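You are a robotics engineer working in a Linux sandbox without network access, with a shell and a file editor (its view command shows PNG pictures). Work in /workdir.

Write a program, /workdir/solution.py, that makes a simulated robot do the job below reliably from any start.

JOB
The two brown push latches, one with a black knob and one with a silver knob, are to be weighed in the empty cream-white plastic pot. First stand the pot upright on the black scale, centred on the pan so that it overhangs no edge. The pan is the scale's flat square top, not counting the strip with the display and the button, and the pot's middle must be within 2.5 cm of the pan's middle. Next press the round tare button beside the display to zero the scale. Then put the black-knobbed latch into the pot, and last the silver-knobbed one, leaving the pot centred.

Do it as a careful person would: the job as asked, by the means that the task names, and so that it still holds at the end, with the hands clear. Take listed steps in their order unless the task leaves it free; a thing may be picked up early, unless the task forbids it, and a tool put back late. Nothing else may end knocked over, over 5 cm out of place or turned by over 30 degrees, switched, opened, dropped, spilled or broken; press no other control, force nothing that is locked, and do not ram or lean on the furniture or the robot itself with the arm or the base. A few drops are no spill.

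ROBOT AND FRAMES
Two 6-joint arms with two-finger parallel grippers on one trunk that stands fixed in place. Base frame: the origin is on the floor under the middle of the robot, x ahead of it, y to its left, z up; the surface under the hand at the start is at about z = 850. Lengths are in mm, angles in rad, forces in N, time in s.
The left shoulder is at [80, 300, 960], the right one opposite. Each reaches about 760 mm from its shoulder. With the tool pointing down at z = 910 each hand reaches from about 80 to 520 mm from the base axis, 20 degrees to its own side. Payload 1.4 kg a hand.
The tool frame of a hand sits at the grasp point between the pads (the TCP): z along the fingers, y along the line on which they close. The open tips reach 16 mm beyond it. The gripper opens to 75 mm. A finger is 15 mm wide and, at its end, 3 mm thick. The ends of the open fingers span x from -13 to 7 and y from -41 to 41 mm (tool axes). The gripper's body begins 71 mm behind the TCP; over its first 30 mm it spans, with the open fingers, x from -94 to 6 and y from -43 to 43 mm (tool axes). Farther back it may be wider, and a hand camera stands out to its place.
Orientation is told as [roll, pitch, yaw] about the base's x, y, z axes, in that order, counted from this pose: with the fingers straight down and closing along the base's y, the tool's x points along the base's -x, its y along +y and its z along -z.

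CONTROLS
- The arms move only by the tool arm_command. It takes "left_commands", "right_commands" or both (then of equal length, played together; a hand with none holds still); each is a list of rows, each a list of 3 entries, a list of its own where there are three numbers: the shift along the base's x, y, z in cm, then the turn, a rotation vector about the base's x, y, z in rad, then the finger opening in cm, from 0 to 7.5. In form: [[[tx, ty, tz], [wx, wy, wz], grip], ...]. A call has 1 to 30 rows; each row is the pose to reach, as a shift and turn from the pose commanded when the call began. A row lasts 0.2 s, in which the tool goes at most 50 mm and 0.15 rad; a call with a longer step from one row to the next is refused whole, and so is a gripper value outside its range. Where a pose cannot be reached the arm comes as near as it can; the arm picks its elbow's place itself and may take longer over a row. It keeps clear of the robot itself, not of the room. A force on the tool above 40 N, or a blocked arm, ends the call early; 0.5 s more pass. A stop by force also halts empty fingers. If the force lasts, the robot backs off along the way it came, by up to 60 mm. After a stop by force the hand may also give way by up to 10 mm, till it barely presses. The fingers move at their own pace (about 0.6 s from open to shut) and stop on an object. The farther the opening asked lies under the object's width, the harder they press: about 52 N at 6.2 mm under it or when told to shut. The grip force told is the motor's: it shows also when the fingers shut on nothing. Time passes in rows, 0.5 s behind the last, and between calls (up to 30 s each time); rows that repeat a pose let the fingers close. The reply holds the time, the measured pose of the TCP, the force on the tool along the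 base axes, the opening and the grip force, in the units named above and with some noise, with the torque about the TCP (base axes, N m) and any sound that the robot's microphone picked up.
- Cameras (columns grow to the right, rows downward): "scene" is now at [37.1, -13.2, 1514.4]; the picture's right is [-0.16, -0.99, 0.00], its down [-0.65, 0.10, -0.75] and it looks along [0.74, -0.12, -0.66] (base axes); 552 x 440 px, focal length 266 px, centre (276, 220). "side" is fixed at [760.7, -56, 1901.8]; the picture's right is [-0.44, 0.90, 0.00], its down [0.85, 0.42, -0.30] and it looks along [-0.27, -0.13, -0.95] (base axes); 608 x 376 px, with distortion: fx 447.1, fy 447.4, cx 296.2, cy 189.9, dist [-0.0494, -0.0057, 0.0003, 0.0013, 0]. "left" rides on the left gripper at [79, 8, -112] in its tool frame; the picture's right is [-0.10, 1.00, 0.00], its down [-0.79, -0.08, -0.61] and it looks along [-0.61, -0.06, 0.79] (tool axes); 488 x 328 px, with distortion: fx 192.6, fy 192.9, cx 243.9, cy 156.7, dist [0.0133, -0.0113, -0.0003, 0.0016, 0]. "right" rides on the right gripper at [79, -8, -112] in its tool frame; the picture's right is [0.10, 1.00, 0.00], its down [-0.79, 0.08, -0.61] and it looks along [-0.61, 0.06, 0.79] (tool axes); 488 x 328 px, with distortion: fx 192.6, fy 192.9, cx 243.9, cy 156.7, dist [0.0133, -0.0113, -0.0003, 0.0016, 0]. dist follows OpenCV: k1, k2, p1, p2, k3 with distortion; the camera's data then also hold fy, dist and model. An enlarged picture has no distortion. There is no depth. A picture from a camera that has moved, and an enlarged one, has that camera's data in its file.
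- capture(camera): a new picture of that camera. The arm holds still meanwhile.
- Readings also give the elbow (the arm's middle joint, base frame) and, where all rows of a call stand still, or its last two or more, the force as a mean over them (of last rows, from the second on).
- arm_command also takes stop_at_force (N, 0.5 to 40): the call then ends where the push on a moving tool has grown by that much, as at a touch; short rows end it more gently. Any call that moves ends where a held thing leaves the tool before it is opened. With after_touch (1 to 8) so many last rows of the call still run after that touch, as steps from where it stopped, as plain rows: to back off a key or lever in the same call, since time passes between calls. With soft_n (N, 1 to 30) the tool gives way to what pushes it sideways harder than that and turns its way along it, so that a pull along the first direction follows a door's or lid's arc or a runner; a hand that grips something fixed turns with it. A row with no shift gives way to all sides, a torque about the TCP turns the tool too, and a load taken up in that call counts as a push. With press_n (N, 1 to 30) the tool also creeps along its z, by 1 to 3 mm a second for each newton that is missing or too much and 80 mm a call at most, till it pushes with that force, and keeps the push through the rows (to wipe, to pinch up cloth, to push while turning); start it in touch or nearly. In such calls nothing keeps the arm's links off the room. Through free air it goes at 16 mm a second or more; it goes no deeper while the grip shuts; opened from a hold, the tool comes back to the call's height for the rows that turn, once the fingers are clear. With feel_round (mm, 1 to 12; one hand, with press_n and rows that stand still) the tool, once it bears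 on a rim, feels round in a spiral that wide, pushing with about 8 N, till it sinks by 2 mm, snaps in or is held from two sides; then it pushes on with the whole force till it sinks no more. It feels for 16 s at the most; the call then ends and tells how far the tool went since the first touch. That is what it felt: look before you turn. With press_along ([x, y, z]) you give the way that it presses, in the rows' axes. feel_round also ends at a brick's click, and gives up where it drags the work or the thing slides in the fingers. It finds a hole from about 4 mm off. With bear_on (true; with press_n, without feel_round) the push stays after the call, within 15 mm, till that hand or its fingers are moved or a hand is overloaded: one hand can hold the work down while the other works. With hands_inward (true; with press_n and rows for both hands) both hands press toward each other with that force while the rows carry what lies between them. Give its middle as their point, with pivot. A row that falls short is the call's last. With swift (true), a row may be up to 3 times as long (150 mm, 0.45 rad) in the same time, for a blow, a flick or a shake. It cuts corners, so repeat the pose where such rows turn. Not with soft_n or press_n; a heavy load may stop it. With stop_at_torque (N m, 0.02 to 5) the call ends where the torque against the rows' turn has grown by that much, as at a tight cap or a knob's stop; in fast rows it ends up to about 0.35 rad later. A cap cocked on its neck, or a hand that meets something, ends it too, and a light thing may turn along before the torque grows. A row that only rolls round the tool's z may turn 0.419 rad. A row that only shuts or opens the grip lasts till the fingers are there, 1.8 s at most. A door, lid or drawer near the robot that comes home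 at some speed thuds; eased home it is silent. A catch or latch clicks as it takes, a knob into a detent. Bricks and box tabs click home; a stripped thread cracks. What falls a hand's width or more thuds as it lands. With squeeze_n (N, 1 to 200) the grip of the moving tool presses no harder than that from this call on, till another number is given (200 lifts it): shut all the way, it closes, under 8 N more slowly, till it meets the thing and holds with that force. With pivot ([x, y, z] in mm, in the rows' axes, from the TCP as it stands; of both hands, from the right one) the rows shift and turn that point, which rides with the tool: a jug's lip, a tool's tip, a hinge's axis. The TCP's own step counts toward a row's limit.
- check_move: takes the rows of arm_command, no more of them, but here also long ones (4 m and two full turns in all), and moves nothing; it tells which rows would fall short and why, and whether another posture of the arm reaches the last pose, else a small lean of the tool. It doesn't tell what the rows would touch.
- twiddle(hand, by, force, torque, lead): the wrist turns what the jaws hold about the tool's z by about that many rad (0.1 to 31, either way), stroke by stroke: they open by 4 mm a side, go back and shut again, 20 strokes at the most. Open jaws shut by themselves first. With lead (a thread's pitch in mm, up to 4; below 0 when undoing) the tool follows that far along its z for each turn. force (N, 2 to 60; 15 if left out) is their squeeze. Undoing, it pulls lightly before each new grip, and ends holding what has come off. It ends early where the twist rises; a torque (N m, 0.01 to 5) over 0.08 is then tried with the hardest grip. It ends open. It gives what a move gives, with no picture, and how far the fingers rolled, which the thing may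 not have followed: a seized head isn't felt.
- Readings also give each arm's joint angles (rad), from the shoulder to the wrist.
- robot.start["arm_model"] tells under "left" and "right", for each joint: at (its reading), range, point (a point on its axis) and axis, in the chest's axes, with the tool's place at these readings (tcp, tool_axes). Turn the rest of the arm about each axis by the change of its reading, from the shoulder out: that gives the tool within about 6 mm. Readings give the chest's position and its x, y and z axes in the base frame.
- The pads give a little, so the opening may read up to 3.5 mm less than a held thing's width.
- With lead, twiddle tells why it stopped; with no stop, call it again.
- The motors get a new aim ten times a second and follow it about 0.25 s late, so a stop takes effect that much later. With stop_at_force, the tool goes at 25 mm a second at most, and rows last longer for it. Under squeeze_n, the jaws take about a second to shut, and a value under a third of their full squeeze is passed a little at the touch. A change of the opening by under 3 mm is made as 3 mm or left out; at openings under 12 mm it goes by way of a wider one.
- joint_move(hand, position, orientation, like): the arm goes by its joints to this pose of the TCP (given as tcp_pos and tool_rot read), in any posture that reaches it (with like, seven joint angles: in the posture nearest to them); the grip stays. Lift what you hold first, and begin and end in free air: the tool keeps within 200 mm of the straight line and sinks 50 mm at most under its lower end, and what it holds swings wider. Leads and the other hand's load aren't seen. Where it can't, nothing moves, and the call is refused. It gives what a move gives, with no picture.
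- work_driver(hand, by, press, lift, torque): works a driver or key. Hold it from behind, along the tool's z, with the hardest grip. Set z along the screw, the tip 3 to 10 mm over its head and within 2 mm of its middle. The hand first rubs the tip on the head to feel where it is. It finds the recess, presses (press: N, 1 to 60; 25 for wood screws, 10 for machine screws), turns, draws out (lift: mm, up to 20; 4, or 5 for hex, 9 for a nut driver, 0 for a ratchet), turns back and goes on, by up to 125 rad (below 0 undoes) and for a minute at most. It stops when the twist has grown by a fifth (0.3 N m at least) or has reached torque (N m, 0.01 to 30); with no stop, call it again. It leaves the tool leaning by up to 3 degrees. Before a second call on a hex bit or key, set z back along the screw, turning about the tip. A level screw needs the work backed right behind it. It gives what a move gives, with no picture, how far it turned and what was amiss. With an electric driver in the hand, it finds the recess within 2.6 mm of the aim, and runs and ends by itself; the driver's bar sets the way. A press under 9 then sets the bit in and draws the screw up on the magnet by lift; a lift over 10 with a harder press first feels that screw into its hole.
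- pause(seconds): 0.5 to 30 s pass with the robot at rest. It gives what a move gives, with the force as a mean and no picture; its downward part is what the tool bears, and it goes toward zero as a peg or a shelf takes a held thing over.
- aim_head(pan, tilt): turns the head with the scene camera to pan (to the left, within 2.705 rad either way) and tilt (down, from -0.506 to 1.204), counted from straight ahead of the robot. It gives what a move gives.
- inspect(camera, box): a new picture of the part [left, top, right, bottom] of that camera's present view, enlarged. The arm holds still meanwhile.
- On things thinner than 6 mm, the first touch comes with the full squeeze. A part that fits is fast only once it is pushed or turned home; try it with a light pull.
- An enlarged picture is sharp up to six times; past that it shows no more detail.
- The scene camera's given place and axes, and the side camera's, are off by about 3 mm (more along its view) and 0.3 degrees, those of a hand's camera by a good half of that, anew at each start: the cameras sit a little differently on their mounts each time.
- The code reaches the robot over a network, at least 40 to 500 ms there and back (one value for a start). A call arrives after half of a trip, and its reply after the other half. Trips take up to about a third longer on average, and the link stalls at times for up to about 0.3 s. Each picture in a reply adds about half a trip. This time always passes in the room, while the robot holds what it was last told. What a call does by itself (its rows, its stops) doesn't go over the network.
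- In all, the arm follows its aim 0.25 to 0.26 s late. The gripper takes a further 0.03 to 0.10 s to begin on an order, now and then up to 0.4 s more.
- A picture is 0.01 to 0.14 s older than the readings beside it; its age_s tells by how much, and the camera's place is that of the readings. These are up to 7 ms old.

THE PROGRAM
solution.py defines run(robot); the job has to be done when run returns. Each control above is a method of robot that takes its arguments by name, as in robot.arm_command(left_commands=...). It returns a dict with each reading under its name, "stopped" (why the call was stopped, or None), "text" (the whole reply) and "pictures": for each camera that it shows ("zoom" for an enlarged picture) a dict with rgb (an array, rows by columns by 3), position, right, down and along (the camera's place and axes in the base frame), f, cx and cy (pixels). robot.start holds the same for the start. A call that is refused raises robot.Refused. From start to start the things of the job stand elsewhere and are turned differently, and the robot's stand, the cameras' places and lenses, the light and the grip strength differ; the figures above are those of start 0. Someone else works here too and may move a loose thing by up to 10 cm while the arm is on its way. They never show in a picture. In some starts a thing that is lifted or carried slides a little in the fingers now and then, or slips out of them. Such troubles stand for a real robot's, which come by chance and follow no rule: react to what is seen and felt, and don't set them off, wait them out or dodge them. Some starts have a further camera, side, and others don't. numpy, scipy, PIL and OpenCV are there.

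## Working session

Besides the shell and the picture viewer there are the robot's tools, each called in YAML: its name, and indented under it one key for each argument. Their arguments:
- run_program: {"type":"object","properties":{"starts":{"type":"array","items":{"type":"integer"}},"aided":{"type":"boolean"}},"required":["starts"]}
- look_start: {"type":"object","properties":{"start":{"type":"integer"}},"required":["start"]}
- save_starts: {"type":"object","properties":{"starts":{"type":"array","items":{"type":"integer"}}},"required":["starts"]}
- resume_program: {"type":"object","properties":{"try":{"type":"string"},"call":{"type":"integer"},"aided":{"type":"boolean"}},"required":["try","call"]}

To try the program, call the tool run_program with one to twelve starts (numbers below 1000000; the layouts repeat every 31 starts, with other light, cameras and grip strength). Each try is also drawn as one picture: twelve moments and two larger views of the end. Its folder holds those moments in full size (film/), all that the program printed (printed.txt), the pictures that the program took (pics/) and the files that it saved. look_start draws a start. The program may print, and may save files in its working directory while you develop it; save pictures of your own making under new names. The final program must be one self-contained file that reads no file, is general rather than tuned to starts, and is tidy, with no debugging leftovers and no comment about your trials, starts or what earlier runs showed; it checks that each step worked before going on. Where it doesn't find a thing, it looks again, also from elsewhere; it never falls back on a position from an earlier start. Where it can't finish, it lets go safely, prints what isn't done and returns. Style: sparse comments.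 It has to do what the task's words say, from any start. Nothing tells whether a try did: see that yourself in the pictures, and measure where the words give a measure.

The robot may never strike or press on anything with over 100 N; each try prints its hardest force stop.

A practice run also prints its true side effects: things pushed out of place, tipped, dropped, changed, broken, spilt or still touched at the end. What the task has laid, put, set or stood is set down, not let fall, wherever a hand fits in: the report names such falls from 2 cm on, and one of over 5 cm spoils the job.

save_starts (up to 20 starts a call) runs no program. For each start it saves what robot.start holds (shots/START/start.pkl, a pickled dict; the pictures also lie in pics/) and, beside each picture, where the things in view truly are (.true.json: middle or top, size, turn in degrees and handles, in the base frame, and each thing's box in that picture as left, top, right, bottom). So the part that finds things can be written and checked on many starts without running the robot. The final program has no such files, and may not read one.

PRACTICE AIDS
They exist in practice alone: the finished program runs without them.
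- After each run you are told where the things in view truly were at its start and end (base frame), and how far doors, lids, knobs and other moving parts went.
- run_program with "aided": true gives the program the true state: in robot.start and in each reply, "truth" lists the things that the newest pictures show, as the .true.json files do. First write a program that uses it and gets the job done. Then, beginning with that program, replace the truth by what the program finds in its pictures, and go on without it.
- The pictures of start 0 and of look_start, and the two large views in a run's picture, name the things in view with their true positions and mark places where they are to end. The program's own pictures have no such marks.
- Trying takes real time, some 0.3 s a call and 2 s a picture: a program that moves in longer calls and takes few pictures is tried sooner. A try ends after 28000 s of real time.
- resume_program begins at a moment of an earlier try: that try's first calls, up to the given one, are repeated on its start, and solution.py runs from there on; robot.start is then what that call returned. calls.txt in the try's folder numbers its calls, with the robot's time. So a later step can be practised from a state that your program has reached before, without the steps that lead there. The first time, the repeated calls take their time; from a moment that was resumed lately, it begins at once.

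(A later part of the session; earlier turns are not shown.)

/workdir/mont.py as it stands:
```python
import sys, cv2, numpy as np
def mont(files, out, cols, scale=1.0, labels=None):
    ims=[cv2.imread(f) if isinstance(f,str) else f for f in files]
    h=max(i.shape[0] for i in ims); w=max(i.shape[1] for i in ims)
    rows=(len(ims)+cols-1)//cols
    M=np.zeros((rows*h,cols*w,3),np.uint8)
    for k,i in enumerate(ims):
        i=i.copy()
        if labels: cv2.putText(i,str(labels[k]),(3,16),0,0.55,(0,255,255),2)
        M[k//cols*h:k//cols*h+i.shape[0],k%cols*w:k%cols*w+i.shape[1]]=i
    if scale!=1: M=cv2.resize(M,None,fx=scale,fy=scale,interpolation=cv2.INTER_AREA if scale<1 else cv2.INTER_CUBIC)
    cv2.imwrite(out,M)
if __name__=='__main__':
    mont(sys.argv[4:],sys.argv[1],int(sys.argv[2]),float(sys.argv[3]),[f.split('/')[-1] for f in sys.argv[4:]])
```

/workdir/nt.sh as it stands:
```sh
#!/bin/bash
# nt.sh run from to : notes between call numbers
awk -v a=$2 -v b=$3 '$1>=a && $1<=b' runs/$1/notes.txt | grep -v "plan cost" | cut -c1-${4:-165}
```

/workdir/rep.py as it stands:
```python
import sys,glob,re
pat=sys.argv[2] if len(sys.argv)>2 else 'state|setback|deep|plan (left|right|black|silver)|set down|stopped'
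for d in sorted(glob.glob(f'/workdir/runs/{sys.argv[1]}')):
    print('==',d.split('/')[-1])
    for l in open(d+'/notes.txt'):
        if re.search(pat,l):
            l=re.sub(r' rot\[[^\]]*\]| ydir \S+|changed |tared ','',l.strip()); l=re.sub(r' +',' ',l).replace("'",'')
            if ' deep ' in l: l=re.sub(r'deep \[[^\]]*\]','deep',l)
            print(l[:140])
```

run_program:
  starts: [41,42,43,44,45,48,49,50,52,55,57,61]

```text
start 41: the program ran to its end; ended at 305 s after 207 calls; force stops 0; side effects: none; picture: runs/011_start41/film.png
truly, at the start (base frame, mm): plastic pot middle [572.0, 206.0, 900.0], turned 64.0 degrees; parts scale pan top [538.0, -16.0, 868.0], turned -90.0 degrees; parts scale tare button middle [434.0, -71.0, 869.0], slid to -0.0 (shut 0.0, open 2.0); push latch middle [368.0, -118.0, 865.0], turned -113.0 degrees; push latch middle [589.0, -263.0, 865.0], turned -39.0 degrees; parts scale middle [520.0, -16.0, 859.0], turned -90.0 degrees; charging socket middle [690.0, -166.0, 875.0], turned 0.0 degrees; van curtain middle [530.0, 699.0, 851.0], its own corners [[367.0, 909.0, 851.0], [367.0, 505.0, 851.0], [685.0, 497.0, 851.0], [684.0, 899.0, 851.0]], 100% lying open
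truly, at the end (base frame, mm): plastic pot middle [537.0, -23.0, 918.0], turned 45.0 degrees; parts scale pan top [538.0, -16.0, 868.0], turned -90.0 degrees; parts scale tare button middle [434.0, -71.0, 869.0], slid to -0.0 (shut 0.0, open 2.0); push latch middle [546.0, -18.0, 887.0], turned -160.0 degrees; push latch middle [525.0, -28.0, 909.0], turned 21.0 degrees; van curtain middle [530.0, 699.0, 851.0], its own corners [[367.0, 909.0, 851.0], [367.0, 505.0, 851.0], [685.0, 497.0, 851.0], [684.0, 899.0, 851.0]], 100% lying open
truly, parts that move: parts scale tare button slides from 0 (shut) to 2 (open) mm: -0 at the start, -0 to 1.9 on the way, -0 at the end
140 STOP stopped in row 3 (right hand): the held thing left the tool; the commanded pose is now the measured one
Setback: the right arm was stopped: stopped in row 3 (right hand): the held thing left the tool; the commanded pose is now the measured one
Setback: the latch is not where it was expected
Done: the pot is centred, the scale was zeroed and both latches are in.
calls 207 pics 96 cpu 48

start 42: the program ran to its end; ended at 337 s after 197 calls; force stops 0; side effects: none; picture: runs/011_start42/film.png
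truly, at the start (base frame, mm): plastic pot middle [464.0, 104.0, 900.0], turned -49.0 degrees; parts scale pan top [546.0, -100.0, 868.0], turned -90.0 degrees; parts scale tare button middle [442.0, -155.0, 869.0], slid to -0.0 (shut 0.0, open 2.0); push latch middle [486.0, -266.0, 865.0], turned -143.0 degrees; push latch middle [674.0, -410.0, 865.0], turned -136.0 degrees; parts scale middle [528.0, -100.0, 859.0], turned -90.0 degrees; charging socket middle [698.0, -250.0, 875.0], turned 0.0 degrees; van curtain middle [630.0, 649.0, 851.0], its own corners [[467.0, 859.0, 851.0], [467.0, 455.0, 851.0], [785.0, 447.0, 851.0], [784.0, 849.0, 851.0]], 100% lying open
truly, at the end (base frame, mm): plastic pot middle [546.0, -103.0, 918.0], turned -88.0 degrees; parts scale pan top [546.0, -100.0, 868.0], turned -90.0 degrees; parts scale tare button middle [442.0, -155.0, 869.0], slid to -0.0 (shut 0.0, open 2.0); push latch middle [549.0, -91.0, 887.0], turned 176.0 degrees; push latch middle [542.0, -119.0, 906.0], turned -147.0 degrees
truly, parts that move: parts scale tare button slides from 0 (shut) to 2 (open) mm: -0 at the start, -0 to 2 on the way, -0 at the end
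144 STOP stopped in row 5 (right hand): the held thing left the tool; the commanded pose is now the measured one
Setback: the right arm was stopped: stopped in row 5 (right hand): the held thing left the tool; the commanded pose is now the measured one
Done: the pot is centred, the scale was zeroed and both latches are in.
calls 197 pics 87 cpu 38

start 43: the program ran to its end; ended at 278 s after 169 calls; force stops 0; side effects: none; picture: runs/011_start43/film.png
truly, at the start (base frame, mm): plastic pot middle [609.0, 116.0, 900.0], turned 66.0 degrees; parts scale pan top [588.0, -139.0, 868.0], turned -90.0 degrees; parts scale tare button middle [484.0, -194.0, 869.0], slid to -0.0 (shut 0.0, open 2.0); push latch middle [510.0, -319.0, 865.0], turned -69.0 degrees; push latch middle [593.0, -391.0, 865.0], turned -135.0 degrees; parts scale middle [570.0, -139.0, 859.0], turned -90.0 degrees; charging socket middle [740.0, -289.0, 875.0], turned 0.0 degrees; van curtain middle [580.0, 699.0, 851.0], its own corners [[417.0, 909.0, 851.0], [417.0, 505.0, 851.0], [735.0, 497.0, 851.0], [734.0, 899.0, 851.0]], 100% lying open
truly, at the end (base frame, mm): plastic pot middle [599.0, -139.0, 918.0], turned 66.0 degrees; parts scale pan top [588.0, -139.0, 868.0], turned -90.0 degrees; parts scale tare button middle [484.0, -194.0, 869.0], slid to -0.0 (shut 0.0, open 2.0); push latch middle [600.0, -125.0, 887.0], turned -180.0 degrees; push latch middle [600.0, -164.0, 889.0], turned -176.0 degrees
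truly, parts that move: parts scale tare button slides from 0 (shut) to 2 (open) mm: -0 at the start, -0 to 2 on the way, -0 at the end
Done: the pot is centred, the scale was zeroed and both latches are in.
calls 169 pics 73 cpu 31

start 44: the program ran to its end; ended at 602 s after 383 calls; force stops 0; side effects: none; picture: runs/011_start44/film.png
truly, at the start (base frame, mm): plastic pot middle [523.0, 260.0, 900.0], turned 170.0 degrees; parts scale pan top [538.0, 62.0, 868.0], turned -90.0 degrees; parts scale tare button middle [434.0, 7.0, 869.0], slid to -0.0 (shut 0.0, open 2.0); push latch middle [470.0, -89.0, 865.0], turned 142.0 degrees; push latch middle [527.0, -179.0, 865.0], turned -112.0 degrees; parts scale middle [520.0, 62.0, 859.0], turned -90.0 degrees; charging socket middle [690.0, -88.0, 875.0], turned 0.0 degrees
truly, at the end (base frame, mm): plastic pot middle [541.0, 60.0, 918.0], turned 151.0 degrees; parts scale pan top [538.0, 62.0, 868.0], turned -90.0 degrees; parts scale tare button middle [434.0, 7.0, 869.0], slid to -0.0 (shut 0.0, open 2.0); push latch middle [470.0, -89.0, 865.0], turned 142.0 degrees; push latch middle [527.0, -179.0, 865.0], turned -112.0 degrees; van curtain middle [530.0, 699.0, 851.0], its own corners [[367.0, 909.0, 851.0], [367.0, 505.0, 851.0], [685.0, 497.0, 851.0], [684.0, 899.0, 851.0]], 100% lying open
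truly, parts that move: parts scale tare button slides from 0 (shut) to 2 (open) mm: -0 at the start, -0 to 2 on the way, -0 at the end
Setback: the pot is not where it was expected
Setback: the latch is not where it was expected
Setback: the fingers missed the latch
Setback: the fingers missed the latch
Setback: the fingers missed the latch
Setback: the fingers missed the latch
Setback: the fingers missed the latch
Setback: the fingers missed the latch
Setback: the fingers missed the latch
Setback: the fingers missed the latch
Setback: the fingers missed the latch
Setback: the fingers missed the latch
Not done: putting in the black-knobbed latch, putting in the silver-knobbed latch
calls 383 pics 207 cpu 144

start 45: the program ran to its end; ended at 270 s after 184 calls; force stops 0; side effects: none; picture: runs/011_start45/film.png
truly, at the start (base frame, mm): plastic pot middle [557.0, 230.0, 900.0], turned 52.0 degrees; parts scale pan top [638.0, -98.0, 868.0], turned -90.0 degrees; parts scale tare button middle [534.0, -153.0, 869.0], slid to -0.0 (shut 0.0, open 2.0); push latch middle [569.0, -348.0, 865.0], turned -23.0 degrees; push latch middle [659.0, -386.0, 865.0], turned 150.0 degrees; parts scale middle [620.0, -98.0, 859.0], turned -90.0 degrees; charging socket middle [790.0, -248.0, 875.0], turned 0.0 degrees
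truly, at the end (base frame, mm): plastic pot middle [636.0, -97.0, 918.0], turned 16.0 degrees; parts scale pan top [638.0, -98.0, 868.0], turned -90.0 degrees; parts scale tare button middle [534.0, -153.0, 869.0], slid to -0.0 (shut 0.0, open 2.0); push latch middle [627.0, -109.0, 889.0], turned -19.0 degrees; push latch middle [647.0, -85.0, 906.0], turned -159.0 degrees
truly, parts that move: parts scale tare button slides from 0 (shut) to 2 (open) mm: -0 at the start, -0 to 1.5 on the way, -0 at the end
Setback: the latch is not where it was expected
Done: the pot is centred, the scale was zeroed and both latches are in.
calls 184 pics 85 cpu 35

start 48: the program ran to its end; ended at 249 s after 176 calls; force stops 0; side effects: none; picture: runs/011_start48/film.png
truly, at the start (base frame, mm): plastic pot middle [457.0, 251.0, 900.0], turned 104.0 degrees; parts scale pan top [538.0, 11.0, 868.0], turned -90.0 degrees; parts scale tare button middle [434.0, -44.0, 869.0], slid to -0.0 (shut 0.0, open 2.0); push latch middle [411.0, -120.0, 865.0], turned -22.0 degrees; push latch middle [624.0, -270.0, 865.0], turned -136.0 degrees; charging socket middle [690.0, -139.0, 875.0], turned 0.0 degrees; parts scale middle [520.0, 11.0, 859.0], turned -90.0 degrees
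truly, at the end (base frame, mm): plastic pot middle [547.0, 9.0, 918.0], turned 86.0 degrees; parts scale pan top [538.0, 11.0, 868.0], turned -90.0 degrees; parts scale tare button middle [434.0, -44.0, 869.0], slid to -0.0 (shut 0.0, open 2.0); push latch middle [545.0, 9.0, 887.0], turned 44.0 degrees; push latch middle [565.0, 7.0, 911.0], turned -97.0 degrees; van curtain middle [530.0, 699.0, 851.0], its own corners [[367.0, 909.0, 851.0], [367.0, 505.0, 851.0], [685.0, 497.0, 851.0], [684.0, 899.0, 851.0]], 100% lying open
truly, parts that move: parts scale tare button slides from 0 (shut) to 2 (open) mm: -0 at the start, -0 to 1.2 on the way, -0 at the end
Setback: the latch is not where it was expected
Done: the pot is centred, the scale was zeroed and both latches are in.
calls 176 pics 85 cpu 40

start 49: the program ran to its end; ended at 279 s after 210 calls; force stops 0; side effects: none; picture: runs/011_start49/film.png
truly, at the start (base frame, mm): plastic pot middle [534.0, 235.0, 900.0], turned -152.0 degrees; parts scale pan top [633.0, 50.0, 868.0], turned -90.0 degrees; parts scale tare button middle [529.0, -5.0, 869.0], slid to -0.0 (shut 0.0, open 2.0); push latch middle [451.0, -133.0, 865.0], turned 13.0 degrees; push latch middle [662.0, -243.0, 865.0], turned 23.0 degrees; parts scale middle [615.0, 50.0, 859.0], turned -90.0 degrees; lining carpet piece middle [652.0, -632.0, 851.0], its own corners [[530.0, -507.0, 854.0], [525.0, -745.0, 851.0], [766.0, -752.0, 852.0], [771.0, -513.0, 851.0]], 100% lying open; charging socket middle [785.0, -100.0, 875.0], turned 0.0 degrees
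truly, at the end (base frame, mm): plastic pot middle [633.0, 57.0, 918.0], turned -151.0 degrees; parts scale pan top [633.0, 50.0, 868.0], turned -90.0 degrees; parts scale tare button middle [529.0, -5.0, 869.0], slid to -0.0 (shut 0.0, open 2.0); push latch middle [642.0, 53.0, 887.0], turned 33.0 degrees; push latch middle [622.0, 81.0, 889.0], turned 34.0 degrees
truly, parts that move: parts scale tare button slides from 0 (shut) to 2 (open) mm: -0 at the start, -0 to 2 on the way, -0 at the end
Setback: the pot is not where it was expected
Done: the pot is centred, the scale was zeroed and both latches are in.
calls 210 pics 100 cpu 40

start 50: the program ran to its end; ended at 223 s after 162 calls; force stops 0; side effects: none; picture: runs/011_start50/film.png
truly, at the start (base frame, mm): plastic pot middle [555.0, 127.0, 900.0], turned 58.0 degrees; parts scale pan top [588.0, -166.0, 868.0], turned -90.0 degrees; parts scale tare button middle [484.0, -221.0, 869.0], slid to -0.0 (shut 0.0, open 2.0); push latch middle [416.0, -255.0, 865.0], turned -123.0 degrees; push latch middle [587.0, -395.0, 865.0], turned 20.0 degrees; parts scale middle [570.0, -166.0, 859.0], turned -90.0 degrees; charging socket middle [740.0, -316.0, 875.0], turned 0.0 degrees
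truly, at the end (base frame, mm): plastic pot middle [585.0, -165.0, 918.0], turned 15.0 degrees; parts scale pan top [588.0, -166.0, 868.0], turned -90.0 degrees; parts scale tare button middle [484.0, -221.0, 869.0], slid to -0.0 (shut 0.0, open 2.0); push latch middle [598.0, -162.0, 906.0], turned 15.0 degrees; push latch middle [557.0, -168.0, 902.0], turned 178.0 degrees
truly, parts that move: parts scale tare button slides from 0 (shut) to 2 (open) mm: -0 at the start, -0 to 2 on the way, -0 at the end
Done: the pot is centred, the scale was zeroed and both latches are in.
calls 162 pics 73 cpu 33

start 52: the program ran to its end; ended at 231 s after 161 calls; force stops 0; side effects: none; picture: runs/011_start52/film.png
truly, at the start (base frame, mm): plastic pot middle [539.0, 88.0, 900.0], turned -172.0 degrees; parts scale pan top [588.0, -139.0, 868.0], turned -90.0 degrees; parts scale tare button middle [484.0, -194.0, 869.0], slid to -0.0 (shut 0.0, open 2.0); push latch middle [557.0, -303.0, 865.0], turned -173.0 degrees; push latch middle [576.0, -378.0, 865.0], turned 120.0 degrees; parts scale middle [570.0, -139.0, 859.0], turned -90.0 degrees; charging socket middle [740.0, -289.0, 875.0], turned 0.0 degrees
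truly, at the end (base frame, mm): plastic pot middle [587.0, -139.0, 918.0], turned 137.0 degrees; parts scale pan top [588.0, -139.0, 868.0], turned -90.0 degrees; parts scale tare button middle [484.0, -194.0, 869.0], slid to -0.0 (shut 0.0, open 2.0); push latch middle [596.0, -147.0, 887.0], turned -139.0 degrees; push latch middle [573.0, -121.0, 889.0], turned -143.0 degrees
truly, parts that move: parts scale tare button slides from 0 (shut) to 2 (open) mm: -0 at the start, -0 to 1.7 on the way, -0 at the end
Done: the pot is centred, the scale was zeroed and both latches are in.
calls 161 pics 76 cpu 37

start 55: the program ran to its end; ended at 354 s after 229 calls; force stops 0; side effects: none; picture: runs/011_start55/film.png
truly, at the start (base frame, mm): plastic pot middle [447.0, 165.0, 900.0], turned 67.0 degrees; parts scale pan top [588.0, -102.0, 868.0], turned -90.0 degrees; parts scale tare button middle [484.0, -157.0, 869.0], slid to -0.0 (shut 0.0, open 2.0); push latch middle [504.0, -333.0, 865.0], turned -123.0 degrees; push latch middle [659.0, -435.0, 865.0], turned -170.0 degrees; parts scale middle [570.0, -102.0, 859.0], turned -90.0 degrees; charging socket middle [740.0, -252.0, 875.0], turned 0.0 degrees; van curtain middle [580.0, 699.0, 851.0], its own corners [[417.0, 909.0, 851.0], [417.0, 505.0, 851.0], [735.0, 497.0, 851.0], [734.0, 899.0, 851.0]], 100% lying open
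truly, at the end (base frame, mm): plastic pot middle [589.0, -102.0, 918.0], turned 53.0 degrees; parts scale pan top [588.0, -102.0, 868.0], turned -90.0 degrees; parts scale tare button middle [484.0, -157.0, 869.0], slid to -0.0 (shut 0.0, open 2.0); push latch middle [562.0, -110.0, 903.0], turned -162.0 degrees; push latch middle [604.0, -98.0, 905.0], turned -162.0 degrees
truly, parts that move: parts scale tare button slides from 0 (shut) to 2 (open) mm: -0 at the start, -0 to 2 on the way, -0 at the end
135 STOP stopped in row 4 (right hand): the held thing left the tool; the commanded pose is now the measured one
Setback: the right arm was stopped: stopped in row 4 (right hand): the held thing left the tool; the commanded pose is now the measured one
163 STOP stopped in row 3 (right hand): the held thing left the tool; the commanded pose is now the measured one
Setback: the right arm was stopped: stopped in row 3 (right hand): the held thing left the tool; the commanded pose is now the measured one
Done: the pot is centred, the scale was zeroed and both latches are in.
calls 229 pics 97 cpu 43

start 57: the program ran to its end; ended at 244 s after 163 calls; force stops 0; side effects: none; picture: runs/011_start57/film.png
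truly, at the start (base frame, mm): plastic pot middle [510.0, 231.0, 900.0], turned 77.0 degrees; parts scale pan top [588.0, -95.0, 868.0], turned -90.0 degrees; parts scale tare button middle [484.0, -150.0, 869.0], slid to -0.0 (shut 0.0, open 2.0); push latch middle [470.0, -263.0, 865.0], turned 43.0 degrees; push latch middle [726.0, -345.0, 865.0], turned -116.0 degrees; parts scale middle [570.0, -95.0, 859.0], turned -90.0 degrees; charging socket middle [740.0, -245.0, 875.0], turned 0.0 degrees
truly, at the end (base frame, mm): plastic pot middle [588.0, -98.0, 918.0], turned 38.0 degrees; parts scale pan top [588.0, -95.0, 868.0], turned -90.0 degrees; parts scale tare button middle [484.0, -150.0, 869.0], slid to -0.0 (shut 0.0, open 2.0); push latch middle [582.0, -105.0, 887.0], turned 5.0 degrees; push latch middle [601.0, -94.0, 911.0], turned -159.0 degrees
truly, parts that move: parts scale tare button slides from 0 (shut) to 2 (open) mm: -0 at the start, -0 to 2 on the way, -0 at the end
Done: the pot is centred, the scale was zeroed and both latches are in.
calls 163 pics 74 cpu 33

start 61: the program ran to its end; ended at 699 s after 355 calls; force stops 0; side effects: tray pot tipped; picture: runs/011_start61/film.png
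truly, at the start (base frame, mm): plastic pot middle [556.0, 259.0, 900.0], turned -78.0 degrees; parts scale pan top [688.0, -38.0, 868.0], turned -90.0 degrees; parts scale tare button middle [584.0, -93.0, 869.0], slid to -0.0 (shut 0.0, open 2.0); push latch middle [485.0, -187.0, 865.0], turned -96.0 degrees; push latch middle [663.0, -326.0, 865.0], turned 12.0 degrees; parts scale middle [670.0, -38.0, 859.0], turned -90.0 degrees; van curtain middle [680.0, 599.0, 851.0], its own corners [[517.0, 809.0, 851.0], [517.0, 405.0, 851.0], [835.0, 397.0, 851.0], [834.0, 799.0, 851.0]], 100% lying open
truly, at the end (base frame, mm): plastic pot middle [646.0, -271.0, 898.0], turned 110.0 degrees; parts scale pan top [688.0, -38.0, 868.0], turned -90.0 degrees; parts scale tare button middle [584.0, -93.0, 869.0], slid to -0.0 (shut 0.0, open 2.0); push latch middle [485.0, -187.0, 865.0], turned -96.0 degrees; push latch middle [663.0, -329.0, 865.0], turned 13.0 degrees
truly, parts that move: parts scale tare button slides from 0 (shut) to 2 (open) mm: -0 at the start, -0 to -0 on the way, -0 at the end
48 STOP stopped in row 4 (left hand): the held thing left the tool; the commanded pose is now the measured one
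Setback: the left arm was stopped: stopped in row 4 (left hand): the held thing left the tool; the commanded pose is now the measured one
Setback: the pot is not where it was expected
Setback: no hand reaches both the pot and the pan
Setback: the pot was not found
Setback: the pot was not found
Setback: no hand reaches both the pot and the pan
Setback: the pot was not found
Setback: the pot was not found
Setback: the pot was not found
Setback: no hand reaches both the pot and the pan
Setback: no hand reaches both the pot and the pan
Setback: the pot was not found
Setback: the pot was not found
Setback: no hand reaches both the pot and the pan
Not done: centring the pot on the pan, zeroing the scale, putting in the black-knobbed latch, putting in the silver-knobbed latch
calls 355 pics 211 cpu 158
```

```bash
cd /workdir && cp -r src src_011 && grep -v "^   \|fix\|plan cost" runs/011_start44/notes.txt | cut -c1-170 | sed -n 1,62p
```

```text
10 scale [526.5  63.5 846.2] rot[ 0. -0. -0.] 0.84
16 pot [526.4 263.  850. ] rot[ 0. -0.  0.] 0.94
17 display arr None
18 latch [ 530.3 -179.9  857.3] rot[  -0.   -0. -112.] 0.60 0.39
19 latch [448.3 -93.7 881. ] rot[-114.  -25. -114.] 0.35 -0.32
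20 latch [258.7 162.5 873. ] pitch 29 head 102 ydir -168/-0 0.61 nan
20 state inf [-15.1 199.2] changed None tared False ['black', 'silver']
20 pot plan left [511.  217.9 945.1] pitch 35 head -13 ydir 77/0
26 watch pot [518.9 267.  857.4] rot[  0.  -0. -13.] 0.06 [-7.53  3.99  7.42 -0.   -0.   -0.  ]
26 setback the pot is not where it was expected
34 scale [523.5  63.8 850. ] rot[ 0. -0. -0.] 0.85
35 pot [453.  255.2 850. ] rot[ 0. -0.  0.] 0.95
36 display arr 0.08
37 latch [ 530.2 -179.9  857.3] rot[  -0.   -0. -112.] 0.61 0.39
38 latch [472.9 -89.2 857.3] rot[  0.   0. 142.] 0.24 -0.57
39 latch [388.6 244.1 873. ] pitch 29 head 106 ydir -164/0 0.27 -0.33
40 latch [400.2 101.8 872.8] pitch 54 head 178 ydir -2/-54 0.33 -0.04
41 latch [420.   -1.1 857.3] rot[  0.  -0. 151.] 0.32 0.57
42 latch [ 254.9 -476.7  872.8] pitch 54 head -151 ydir -151/54 0.36 -0.43
44 latch [ 530.6 -179.8  857.3] rot[  -0.   -0. -112.] 0.08 0.60
44 latch [472.8 -88.8 857.3] rot[  0.   0. 142.] 0.21 -0.50
44 latch [612.5 120.8 873. ] pitch 29 head -120 ydir -30/0 0.02 -0.69
44 latch [710.4 -82.2 857.3] rot[-0.  0. 21.] -0.01 0.07
44 latch [454.6 -19.4 875.3] rot[ 0. -0. -5.] 0.09 -0.81
46 latch [ 536.5 -172.1  857.3] rot[  0.  -0. 151.] 0.43 0.24
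46 latch [455.7 -99.1 881. ] rot[-100.  -42. -100.] 0.34 -0.19
46 latch [418.4   5.5 875.3] rot[-0. -0. 85.] 0.20 -0.68
46 latch [605.5 125.  873. ] pitch 29 head -156 ydir -66/0 0.10 -0.83
46 latch [411.4  99.9 899. ] rot[ 99. -44.  99.] 0.12 -0.69
46 latch [697.3 -88.1 857.3] rot[  -0.    0. -180.] 0.20 -0.08
48 latch [ 530.4 -179.6  857.3] rot[   0.   -0. -112.] 0.30 0.48
48 latch [ 685.6 -106.8  867. ] rot[  42. -100. -100.] 0.11 -0.38
48 latch [ 671. -618.  867.] rot[ 84. -40. -40.] 0.46 -0.30
51 latch [472.7 -90.1 857.3] rot[ -0.  -0. 142.] 0.51 -1.01
51 latch [ 530.2 -181.   857.3] rot[   0.    0. -112.] 0.57 -0.05
52 state inf [-88.5 191.4] changed False tared False ['black', 'silver']
52 pot plan left [446.5 302.5 945.1] pitch 35 head 2 ydir 92/0
56 watch pot [451.5 256.  852.3] rot[-0. -0.  2.] 0.93 [-1.51  0.79  2.3  -0.   -0.    0.  ]
58 watch pot [451.6 255.7 851.8] rot[-0. -0.  2.] 0.84 [ 0.14 -0.37 -0.54 -0.   -0.    0.  ]
62 watch pot [451.8 255.6 851.2] rot[-0. -0.  2.] 0.78 [ 0.22 -0.08 -0.59 -0.   -0.    0.  ]
63 at grip [1.5 0.1 0.9]
66 held pot [450.  259.2 887.4] rot[-0. -0.  3.] 0.75 [-2.13  1.92 -2.06  0.01 -0.01 -0.  ]
70 held pot [540.1  63.6 888.3] rot[ -0.   0. -18.] 0.79 [ 0.    0.15  0.05 -0.    0.    0.  ]
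70 watch scale [524.2  63.8 850. ] rot[ 0. -0.  1.] 0.89 [ 0.7  -0.02 -0.    0.   -0.    0.01]
72 held pot [540.6  64.5 877.9] rot[  0.   0. -17.] 0.80 [-0.   -0.03  0.01  0.   -0.   -0.  ]
72 watch scale [524.   64.1 850. ] rot[ 0. -0.  1.] 0.85 [ 0.49  0.26 -0.    0.   -0.    0.01]
75 set down [ 0.6 -2.2  0. ]
84 scale [523.6  63.8 850. ] rot[ 0. -0. -0.] 0.70
85 pot [544.5  61.2 868. ] rot[-0. -0.  0.] 0.92
86 display arr 0.96
87 latch [ 530.2 -179.9  857.3] rot[   0.   -0. -112.] 0.60 0.40
88 latch [454.7 -91.2 867. ] rot[ 41. 102. 102.] 0.27 -0.37
89 latch [ 257.1 -103.1  875.7] pitch 0 head -47 ydir 180/-0 0.57 nan
89 state 3.91 [ 2.9 -2.6] changed True tared False ['black', 'silver']
89 tare plan left [434.6  11.2 887.4] pitch 30 head -38 ydir 52/0
93 watch scale [522.2  63.9 850. ] rot[ 0. -0. -0.] 0.75 [-1.38  0.03  0.    0.   -0.   -0.  ]
97 watch scale [519.6  64.1 850. ] rot[-0. -0.  0.] 0.67 [-3.91  0.28  0.   -0.   -0.    0.  ]
100 press [ 0.1 -0.1 -2. ] False
101 press [ 0.4 -0.3 -3.3] True
111 scale [523.6  63.8 850. ] rot[-0. -0. -0.] 0.69
112 pot [544.5  61.2 868. ] rot[-0. -0.  0.] 0.92
113 display arr 0.97
```

```bash
cd /workdir && ./nt.sh 011_start61 12 82 175 | grep -v " fix "
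```

```text
16 pot [550.1 262.8 850. ] rot[-0.  0. -0.] 0.93
17 display arr None
18 latch [ 479.1 -186.8  857.3] rot[  0.   0. -96.] 0.62 -0.88
19 latch [ 658.2 -326.5  857.3] rot[ 0.  0. 13.] 0.64 0.12
19 state inf [-131.6  299.3] changed None tared False ['black', 'silver']
19 pot plan left [539.6 309.6 946.5] pitch 65 head 4 ydir 94/0
   20 t27 l n14 d[ 250.8 -251.5   -1.7] g45 -> [450.5, 307.4, 1060.1] op 45.0 gf 0 F[-3. -0. -2.] 
   22 t31 l n14 d[-78.   78.8   0.9] g45 -> [373.3, 386.7, 1057.2] op 45.0 gf 0 F[4. 1. 4.] 
   24 t35 l n16 d[171.  -81.  -50.6] g45 -> [544.5, 307.1, 1005.2] op 45.0 gf 0 F[3. 1. 1.] 
25 watch pot [553.5 263.1 853.9] rot[-0.  0.  4.] 0.94 [ 3.44  0.3   3.85 -0.   -0.   -0.  ]
   26 t38 l n5 d[  3.2   0.8 -39.6] g45 -> [547.1, 307.2, 975.0] op 45.0 gf 0 F[-0.  0.  2.] 
27 watch pot [553.5 263.3 853. ] rot[0. 0. 4.] 0.86 [ 0.02  0.25 -0.85  0.   -0.    0.  ]
   28 t39 l n3 d[ -0.2   1.  -12.8] g45 -> [546.5, 308.0, 962.0] op 45.0 gf 0 F[1. 0. 2.] 
   29 t41 l n3 d[ 0.1  1.7 -9.7] g45 -> [547.4, 309.1, 952.4] op 45.0 gf 0 F[-0.  0.  2.] 
   30 t42 l n2 d[-0.5 -0.8 -4.6] g45 -> [547.2, 308.1, 948.0] op 45.0 gf 0 F[1. 0. 2.] 
31 watch pot [554.  262.9 852.2] rot[0. 0. 4.] 0.78 [ 0.47 -0.37 -0.81  0.   -0.    0.  ]
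31 at grip [-0.8  0.2 -0.5]
   32 t45 l n3 d[0. 0. 0.] g0 -> [547.4, 308.3, 948.2] op 6.5 gf 47 F[-2.  0.  1.] 
   33 t47 l n6 d[ 2.2  0.  51.1] g0 -> [545.1, 308.9, 981.8] op 1.7 gf 35 F[-4. -1. -3.] 
34 held pot [558.8 272.4 879.2] rot[ 2. -7.  4.] 0.58 [-0.65  8.11 12.9  -0.01 -0.14  0.02]
   35 t51 l n11 d[  60.6 -119.7   -2.9] g0 -> [606.4, 192.0, 988.4] op 1.7 gf 35 F[-6.  2. -2.] 
   36 t54 l n11 d[  57.8 -115.2    9.3] g0 -> [669.5, 76.9, 1001.8] op 1.7 gf 35 F[ 8. -2.  1.] 
   37 t57 l n11 d[  35.6 -104.2   12.6] g0 -> [702.8, -28.9, 1005.0] op 1.7 gf 36 F[-1.  0. -1.] 
   38 t58 l n3 d[  8.4  -0.6 -26.2] g0 -> [710.4, -32.0, 1003.7] op 1.7 gf 35 F[-14.   5.   2.] 
39 held pot [718.  -70.  889.3] rot[  8. -24. -67.] 0.97 [ 10.41 -10.91  -4.15   0.07   0.14  -0.07]
39 unseen scale 
   40 t61 l n5 d[  1.7   6.7 -17.3] g0 -> [714.2, -25.4, 999.5] op 1.7 gf 35 F[-7.  2.  2.] 
   41 t62 l n2 d[-1.5  0.9  4.7] g0 -> [715.3, -25.0, 999.1] op 1.7 gf 36 F[ 6. -2.  3.] 
   42 t63 l n3 d[ -3.   -3.9 -14.6] g0 -> [713.2, -24.6, 996.3] op 1.7 gf 36 F[-14.   5.   1.] 
   43 t65 l n4 d[ -0.4  -2.3 -19.7] g0 -> [716.3, -27.5, 992.5] op 1.9 gf 35 F[-6.  1.  4.] 
   44 t66 l n3 d[-2.1  3.3  8.1] g0 -> [713.0, -25.4, 986.8] op 2.1 gf 37 F[ 4. -1.  4.] 
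45 held pot [710.5 -69.5 879.3] rot[  4. -28. -71.] 0.28 [-3.25 -6.05 -9.19  0.01  0.02 -0.01]
45 unseen scale 
   46 t68 l n4 d[ -0.8  -1.8 -18.5] g0 -> [713.5, -26.0, 979.8] op 1.9 gf 36 F[-12.   4.   5.] 
   47 t69 l n3 d[-0.2  1.4  9.4] g0 -> [714.2, -25.9, 980.0] op 1.9 gf 36 F[ 7. -2.  3.] 
   48 t71 l n4 d[ -1.3   0.8 -22.9] g0 -> [707.2, -25.0, 935.8] op 0.0 gf 44 F[2. 0. 0.] stopped in row 4 (left hand): the held thing left the tool; the commanded pose is now 
48 setback the left arm was stopped: stopped in row 4 (left hand): the held thing left the tool; the commanded pose is now the measured one
   49 t72 l n3 d[0. 0. 0.] g0 -> [707.2, -24.9, 935.7] op 0.0 gf 44 F[ 0.  0. -0.] 
   50 t74 l n3 d[0. 0. 0.] g16 -> [707.1, -24.9, 935.2] op 16.0 gf 0 F[1. 0. 0.] 
   51 t78 l n15 d[ -2.5   2.4 159.8] g16 -> [704.2, -21.4, 1092.3] op 16.0 gf 0 F[-5.  3. -2.] 
   52 t84 l n29 d[-470.1  592.2  -34.6] g16 -> [236.3, 571.2, 1057.7] op 16.0 gf 0 F[-1. -1. -2.] 
   53 t86 l n2 d[-29.8  -8.3  -3.2] g16 -> [206.9, 563.0, 1055.5] op 16.0 gf 0 F[2. 2. 2.] 
59 scale [663.7 -36.6 850. ] rot[0. 0. 0.] 0.91
60 pot [ 591.5 -123.9  860.8] rot[15. -2.  0.] 0.27
   61 t95 r n21 d[273.7 385.1  -2.4] g75 -> [484.1, -170.3, 1059.9] op 75.0 gf 0 F[-3. -1. -3.] 
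62 pot [ 578.5 -104.8  865.3] rot[ 0. -9. -0.] 0.42
   63 t100 r n14 d[-100.9  169.1    1.5] g75 -> [381.0, 2.8, 1055.8] op 75.0 gf 0 F[-1. -2. -3.] 
64 pot [420.2 303.5 850. ] rot[-0.  0. -0.] 0.63
   65 t107 r n27 d[-178.1 -572.8   12.8] g75 -> [192.8, -578.6, 1067.4] op 75.0 gf 0 F[ 2. -3.  2.] 
66 display arr 0.11
67 latch [ 479.1 -186.8  857.3] rot[  0.   0. -96.] 0.60 -0.86
68 latch [545.7  15.5 875.3] rot[   0.    0. -144.] 0.22 0.39
69 latch [549.5 -91.3 875.3] rot[ -0.  -0. 135.] 0.19 -1.00
70 latch [ 604.3 -230.3  872.8] pitch 54 head 111 ydir -69/-54 0.22 -0.05
71 latch [ 631.3 -335.8  867. ] rot[ 14. 120. 120.] -0.04 0.40
72 latch [ 395.1 -335.   867. ] rot[-69.  69. -69.] 0.37 0.08
72 state inf [-261.5  340. ] changed False tared False ['black', 'silver']
72 pot plan right [452.4 267.9 946.5] pitch 65 head 51 ydir 141/0
   73 t126 r n27 d[117.1 642.1 -11. ] g45 -> [308.1, 65.8, 1059.8] op 45.0 gf 0 F[-2. -3. -2.] 
   75 t130 r n16 d[146.2 209.4 -40.6] g45 -> [456.7, 272.5, 1025.0] op 45.0 gf 0 F[2. 1. 1.] 
76 watch pot [429.4 298.1 851.5] rot[-0.  0. 51.] 0.29 [ 9.24 -5.41  1.53 -0.   -0.   -0.  ]
76 setback the pot is not where it was expected
   77 t132 r n4 d[-1.  -1.6 26.8] g45 -> [455.5, 271.7, 1047.5] op 45.0 gf 0 F[-6. -9. -3.] 
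   78 t133 r n3 d[ 4.  -4.1 18. ] g45 -> [458.3, 269.4, 1048.5] op 45.0 gf 0 F[5. 9. 3.] 
   79 t140 r n29 d[ -67.6 -805.    21. ] g45 -> [393.7, -540.1, 1079.1] op 45.0 gf 0 F[ 4. -2.  3.] 
   80 t142 r n7 d[-192.   -30.2  -12. ] g45 -> [202.4, -569.7, 1070.5] op 45.0 gf 0 F[ 2. -5.  5.] 
```

View /workdir/runs/011_start61/film.png

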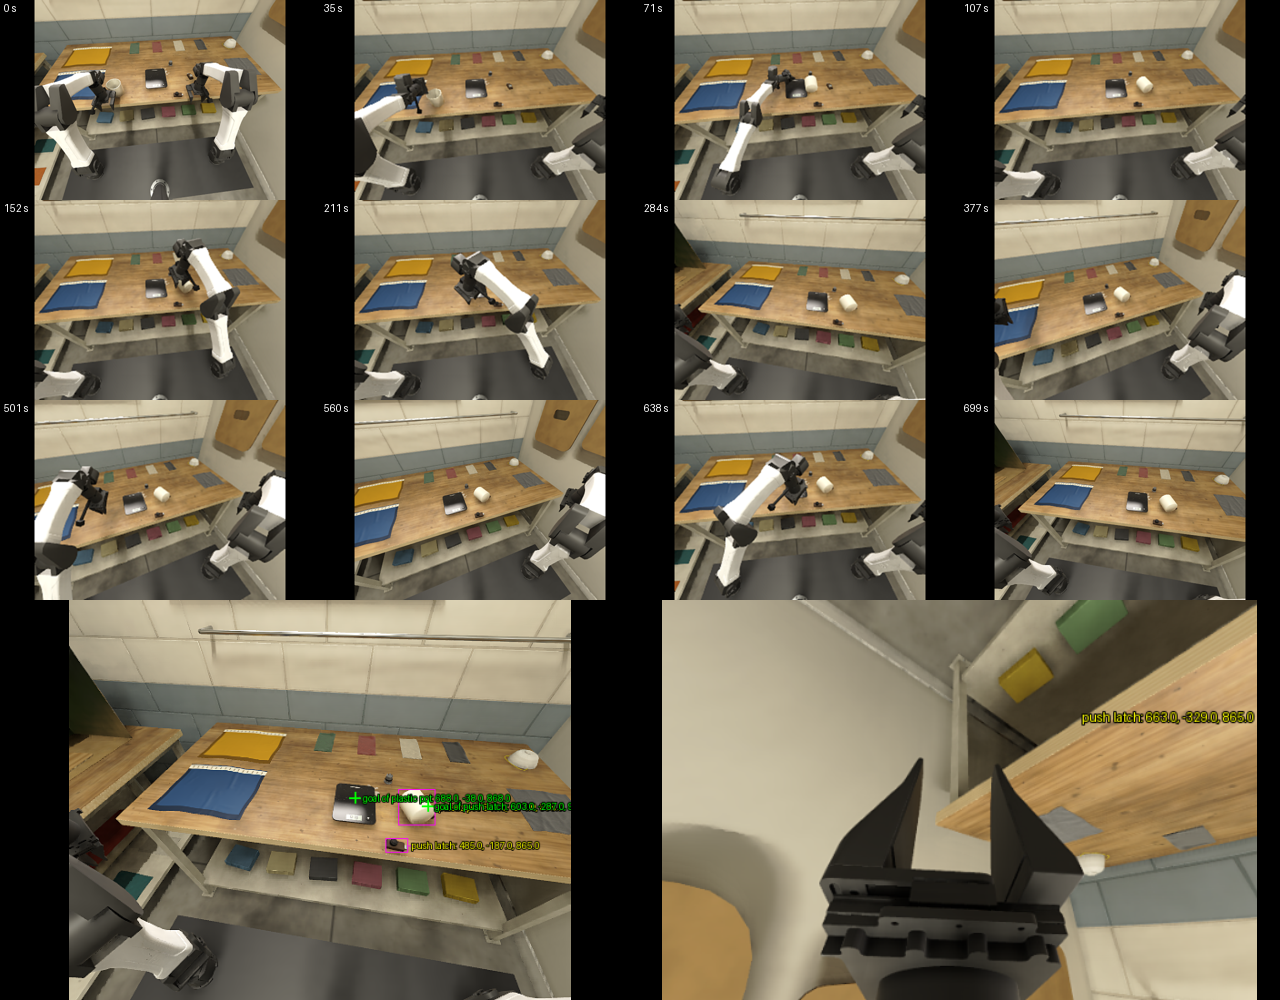

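```bash
cd /workdir && python mont.py v/a.png 3 1.0 runs/011_start61/d027_watch_pot.jpg runs/011_start61/d031_watch_pot.jpg runs/011_start61/d034_held_pot.jpg runs/011_start61/d039_held_pot.jpg runs/011_start61/d045_held_pot.jpg runs/011_start61/d060_pot.jpg; python rep.py '01[01]_*' 'pot plan|held pot|set down' | grep -v "^==" | awk '/pot plan/{printf "\n%s | ", $0} /held pot/{sub(/.*\] [0-9.]+ \[/,"["); printf "%s ", $0}' | cut -c1-230
```

```text
19 pot plan left [458.8 239.9 944.3] pitch 45 head -11 | [-0.5 -2. -2.74 -0.01 -0.01 0.01] [-4.01 -0.76 7.45 0.02 -0.07 -0.01] [ 0.01 0.14 0.37 -0. -0.01 0. ] 
19 pot plan right [525. 209.2 946.5] pitch 65 head 61 | [-0.91 -1.01 -0.42 0.01 -0.03 -0.01] [-0.24 -0.14 0.35 -0. -0. 0. ] [-0.44 -0.16 0.27 0. -0.01 -0. ] 
19 pot plan left [482.6 227.4 946.5] pitch 65 head -12 | [ 2.39 -4.65 -5.81 0.01 -0.03 -0.02] [-0.25 0.13 0.66 -0. -0. 0. ] [-4.13 2. 8.44 -0.01 -0.06 0.01] 
19 pot plan left [423.3 157.3 944.3] pitch 45 head -23 | [-2.75 1.06 -4.72 -0.03 -0.02 0.03] [-0.12 0.07 0.03 0. 0. -0. ] [-0.08 0.11 0.12 -0. -0. 0. ] 
19 pot plan left [519.4 135. 946.5] pitch 65 head -23 | [ 1.26 -2.78 -4.92 -0. -0.02 0.01] [ 0.05 -0.08 0.17 0. -0. -0. ] [-0.15 -0.04 0.15 0. -0. -0. ] 
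19 pot plan right [497.5 25.4 945.1] pitch 35 head 33 | [ 5.81 -0.61 -4.72 -0. 0. 0. ] [-3.08 -0.55 3.67 0. -0.05 -0. ] [-0.24 0.01 0.12 0. -0. -0. ] 
19 pot plan left [548. 164.9 944.3] pitch 45 head -19 | [ 1.61 -1.48 -3.65 -0.01 -0.01 0.01] [-0.08 0.05 -0.14 0. 0. -0. ] [-0.01 0.01 -0.04 -0. 0. 0. ] 
19 pot plan right [416.7 122. 945.1] pitch 35 head 62 | [-1.72 -1.63 -0.4 0.03 -0.01 -0.02] [-0.19 0.19 0.03 -0. -0. 0. ] [ 0.19 0.06 0.14 -0. 0. 0. ] 
19 pot plan right [625.6 72.4 946.5] pitch 65 head 29 | [-1.81 -2.86 -5.27 -0.01 -0.04 0.02] [ 1.01 -1.01 -0.09 0.01 0.02 -0.02] [ 0.29 -0.09 -0.11 0. 0.01 -0. ] 
20 pot plan left [511. 217.9 945.1] pitch 35 head -13 | 
52 pot plan left [446.5 302.5 945.1] pitch 35 head 2 | [-2.13 1.92 -2.06 0.01 -0.01 -0. ] [ 0. 0.15 0.05 -0. 0. 0. ] [-0. -0.03 0.01 0. -0. -0. ] 
19 pot plan left [535.9 185.7 946.5] pitch 65 head -17 | [ 2.06 -2.39 -1.7 0. -0.02 -0.01] [-3.3 0.64 8.21 0. -0.05 -0.01] [-0.42 0.28 0.36 -0. -0.01 0. ] 
19 pot plan left [450.4 303.2 945.1] pitch 35 head 2 | [-0.83 -2. -4.71 0.02 -0. -0.02] [ 0.02 0.04 0.27 -0. 0. 0. ] [-0.03 0.02 0.1 -0. -0. 0. ] 
19 pot plan left [529.9 284.5 945.5] pitch 55 head 1 | 
38 pot plan left [517.9 193.3 945.5] pitch 55 head -16 | [ 0.68 -4.51 -4.79 0. -0.02 -0. ] [-0.07 -0.22 0.15 0. -0. -0. ] [ 0.91 -0.07 0.88 0. -0. -0. ] 
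103 pot plan left [537.7 11.3 963.5] pitch 55 head -35 | [-0.55 0.06 -3.28 -0.02 -0.03 0.03] [-0.14 -0.05 0.11 -0. -0. 0. ] 
19 pot plan right [513.1 153.7 945.5] pitch 55 head 50 | [-0.65 3.79 -4.93 -0.01 -0.05 0.01] [ 2.39 0.24 -1.21 0. 0.02 -0. ] [-0.03 0.05 0.13 -0. -0. 0. ] 
20 pot plan right [495.1 106.9 944.3] pitch 45 head 56 | [-2.08 -0.9 -6.87 0.02 -0.04 -0.02] [ 0.05 0.29 -0.03 -0. -0. 0. ] [ 0. 0.05 0.13 -0. -0. 0. ] 
19 pot plan right [475. 127.3 944.3] pitch 45 head 42 | [ 0.83 1.4 -7.32 -0.04 -0.03 0.04] [-0.11 -0.04 0.22 0. 0. -0. ] [-0.07 -0.11 -0.15 0. 0. -0. ] 
19 pot plan left [502.2 276.1 945.5] pitch 55 head -0 | [-0.33 -1.42 -4.78 0.03 -0.02 -0.04] [-0.16 0.27 0.25 -0. -0. 0. ] [ 0.15 0.06 0.02 -0. 0. 0. ] 
19 pot plan left [539.6 309.6 946.5] pitch 65 head 4 | [-0.65 8.11 12.9 -0.01 -0.14 0.02] [ 10.41 -10.91 -4.15 0.07 0.14 -0.07] [-3.25 -6.05 -9.19 0.01 0.02 -0.01] 
72 pot plan right [452.4 267.9 946.5] pitch 65 head 51 | 
```

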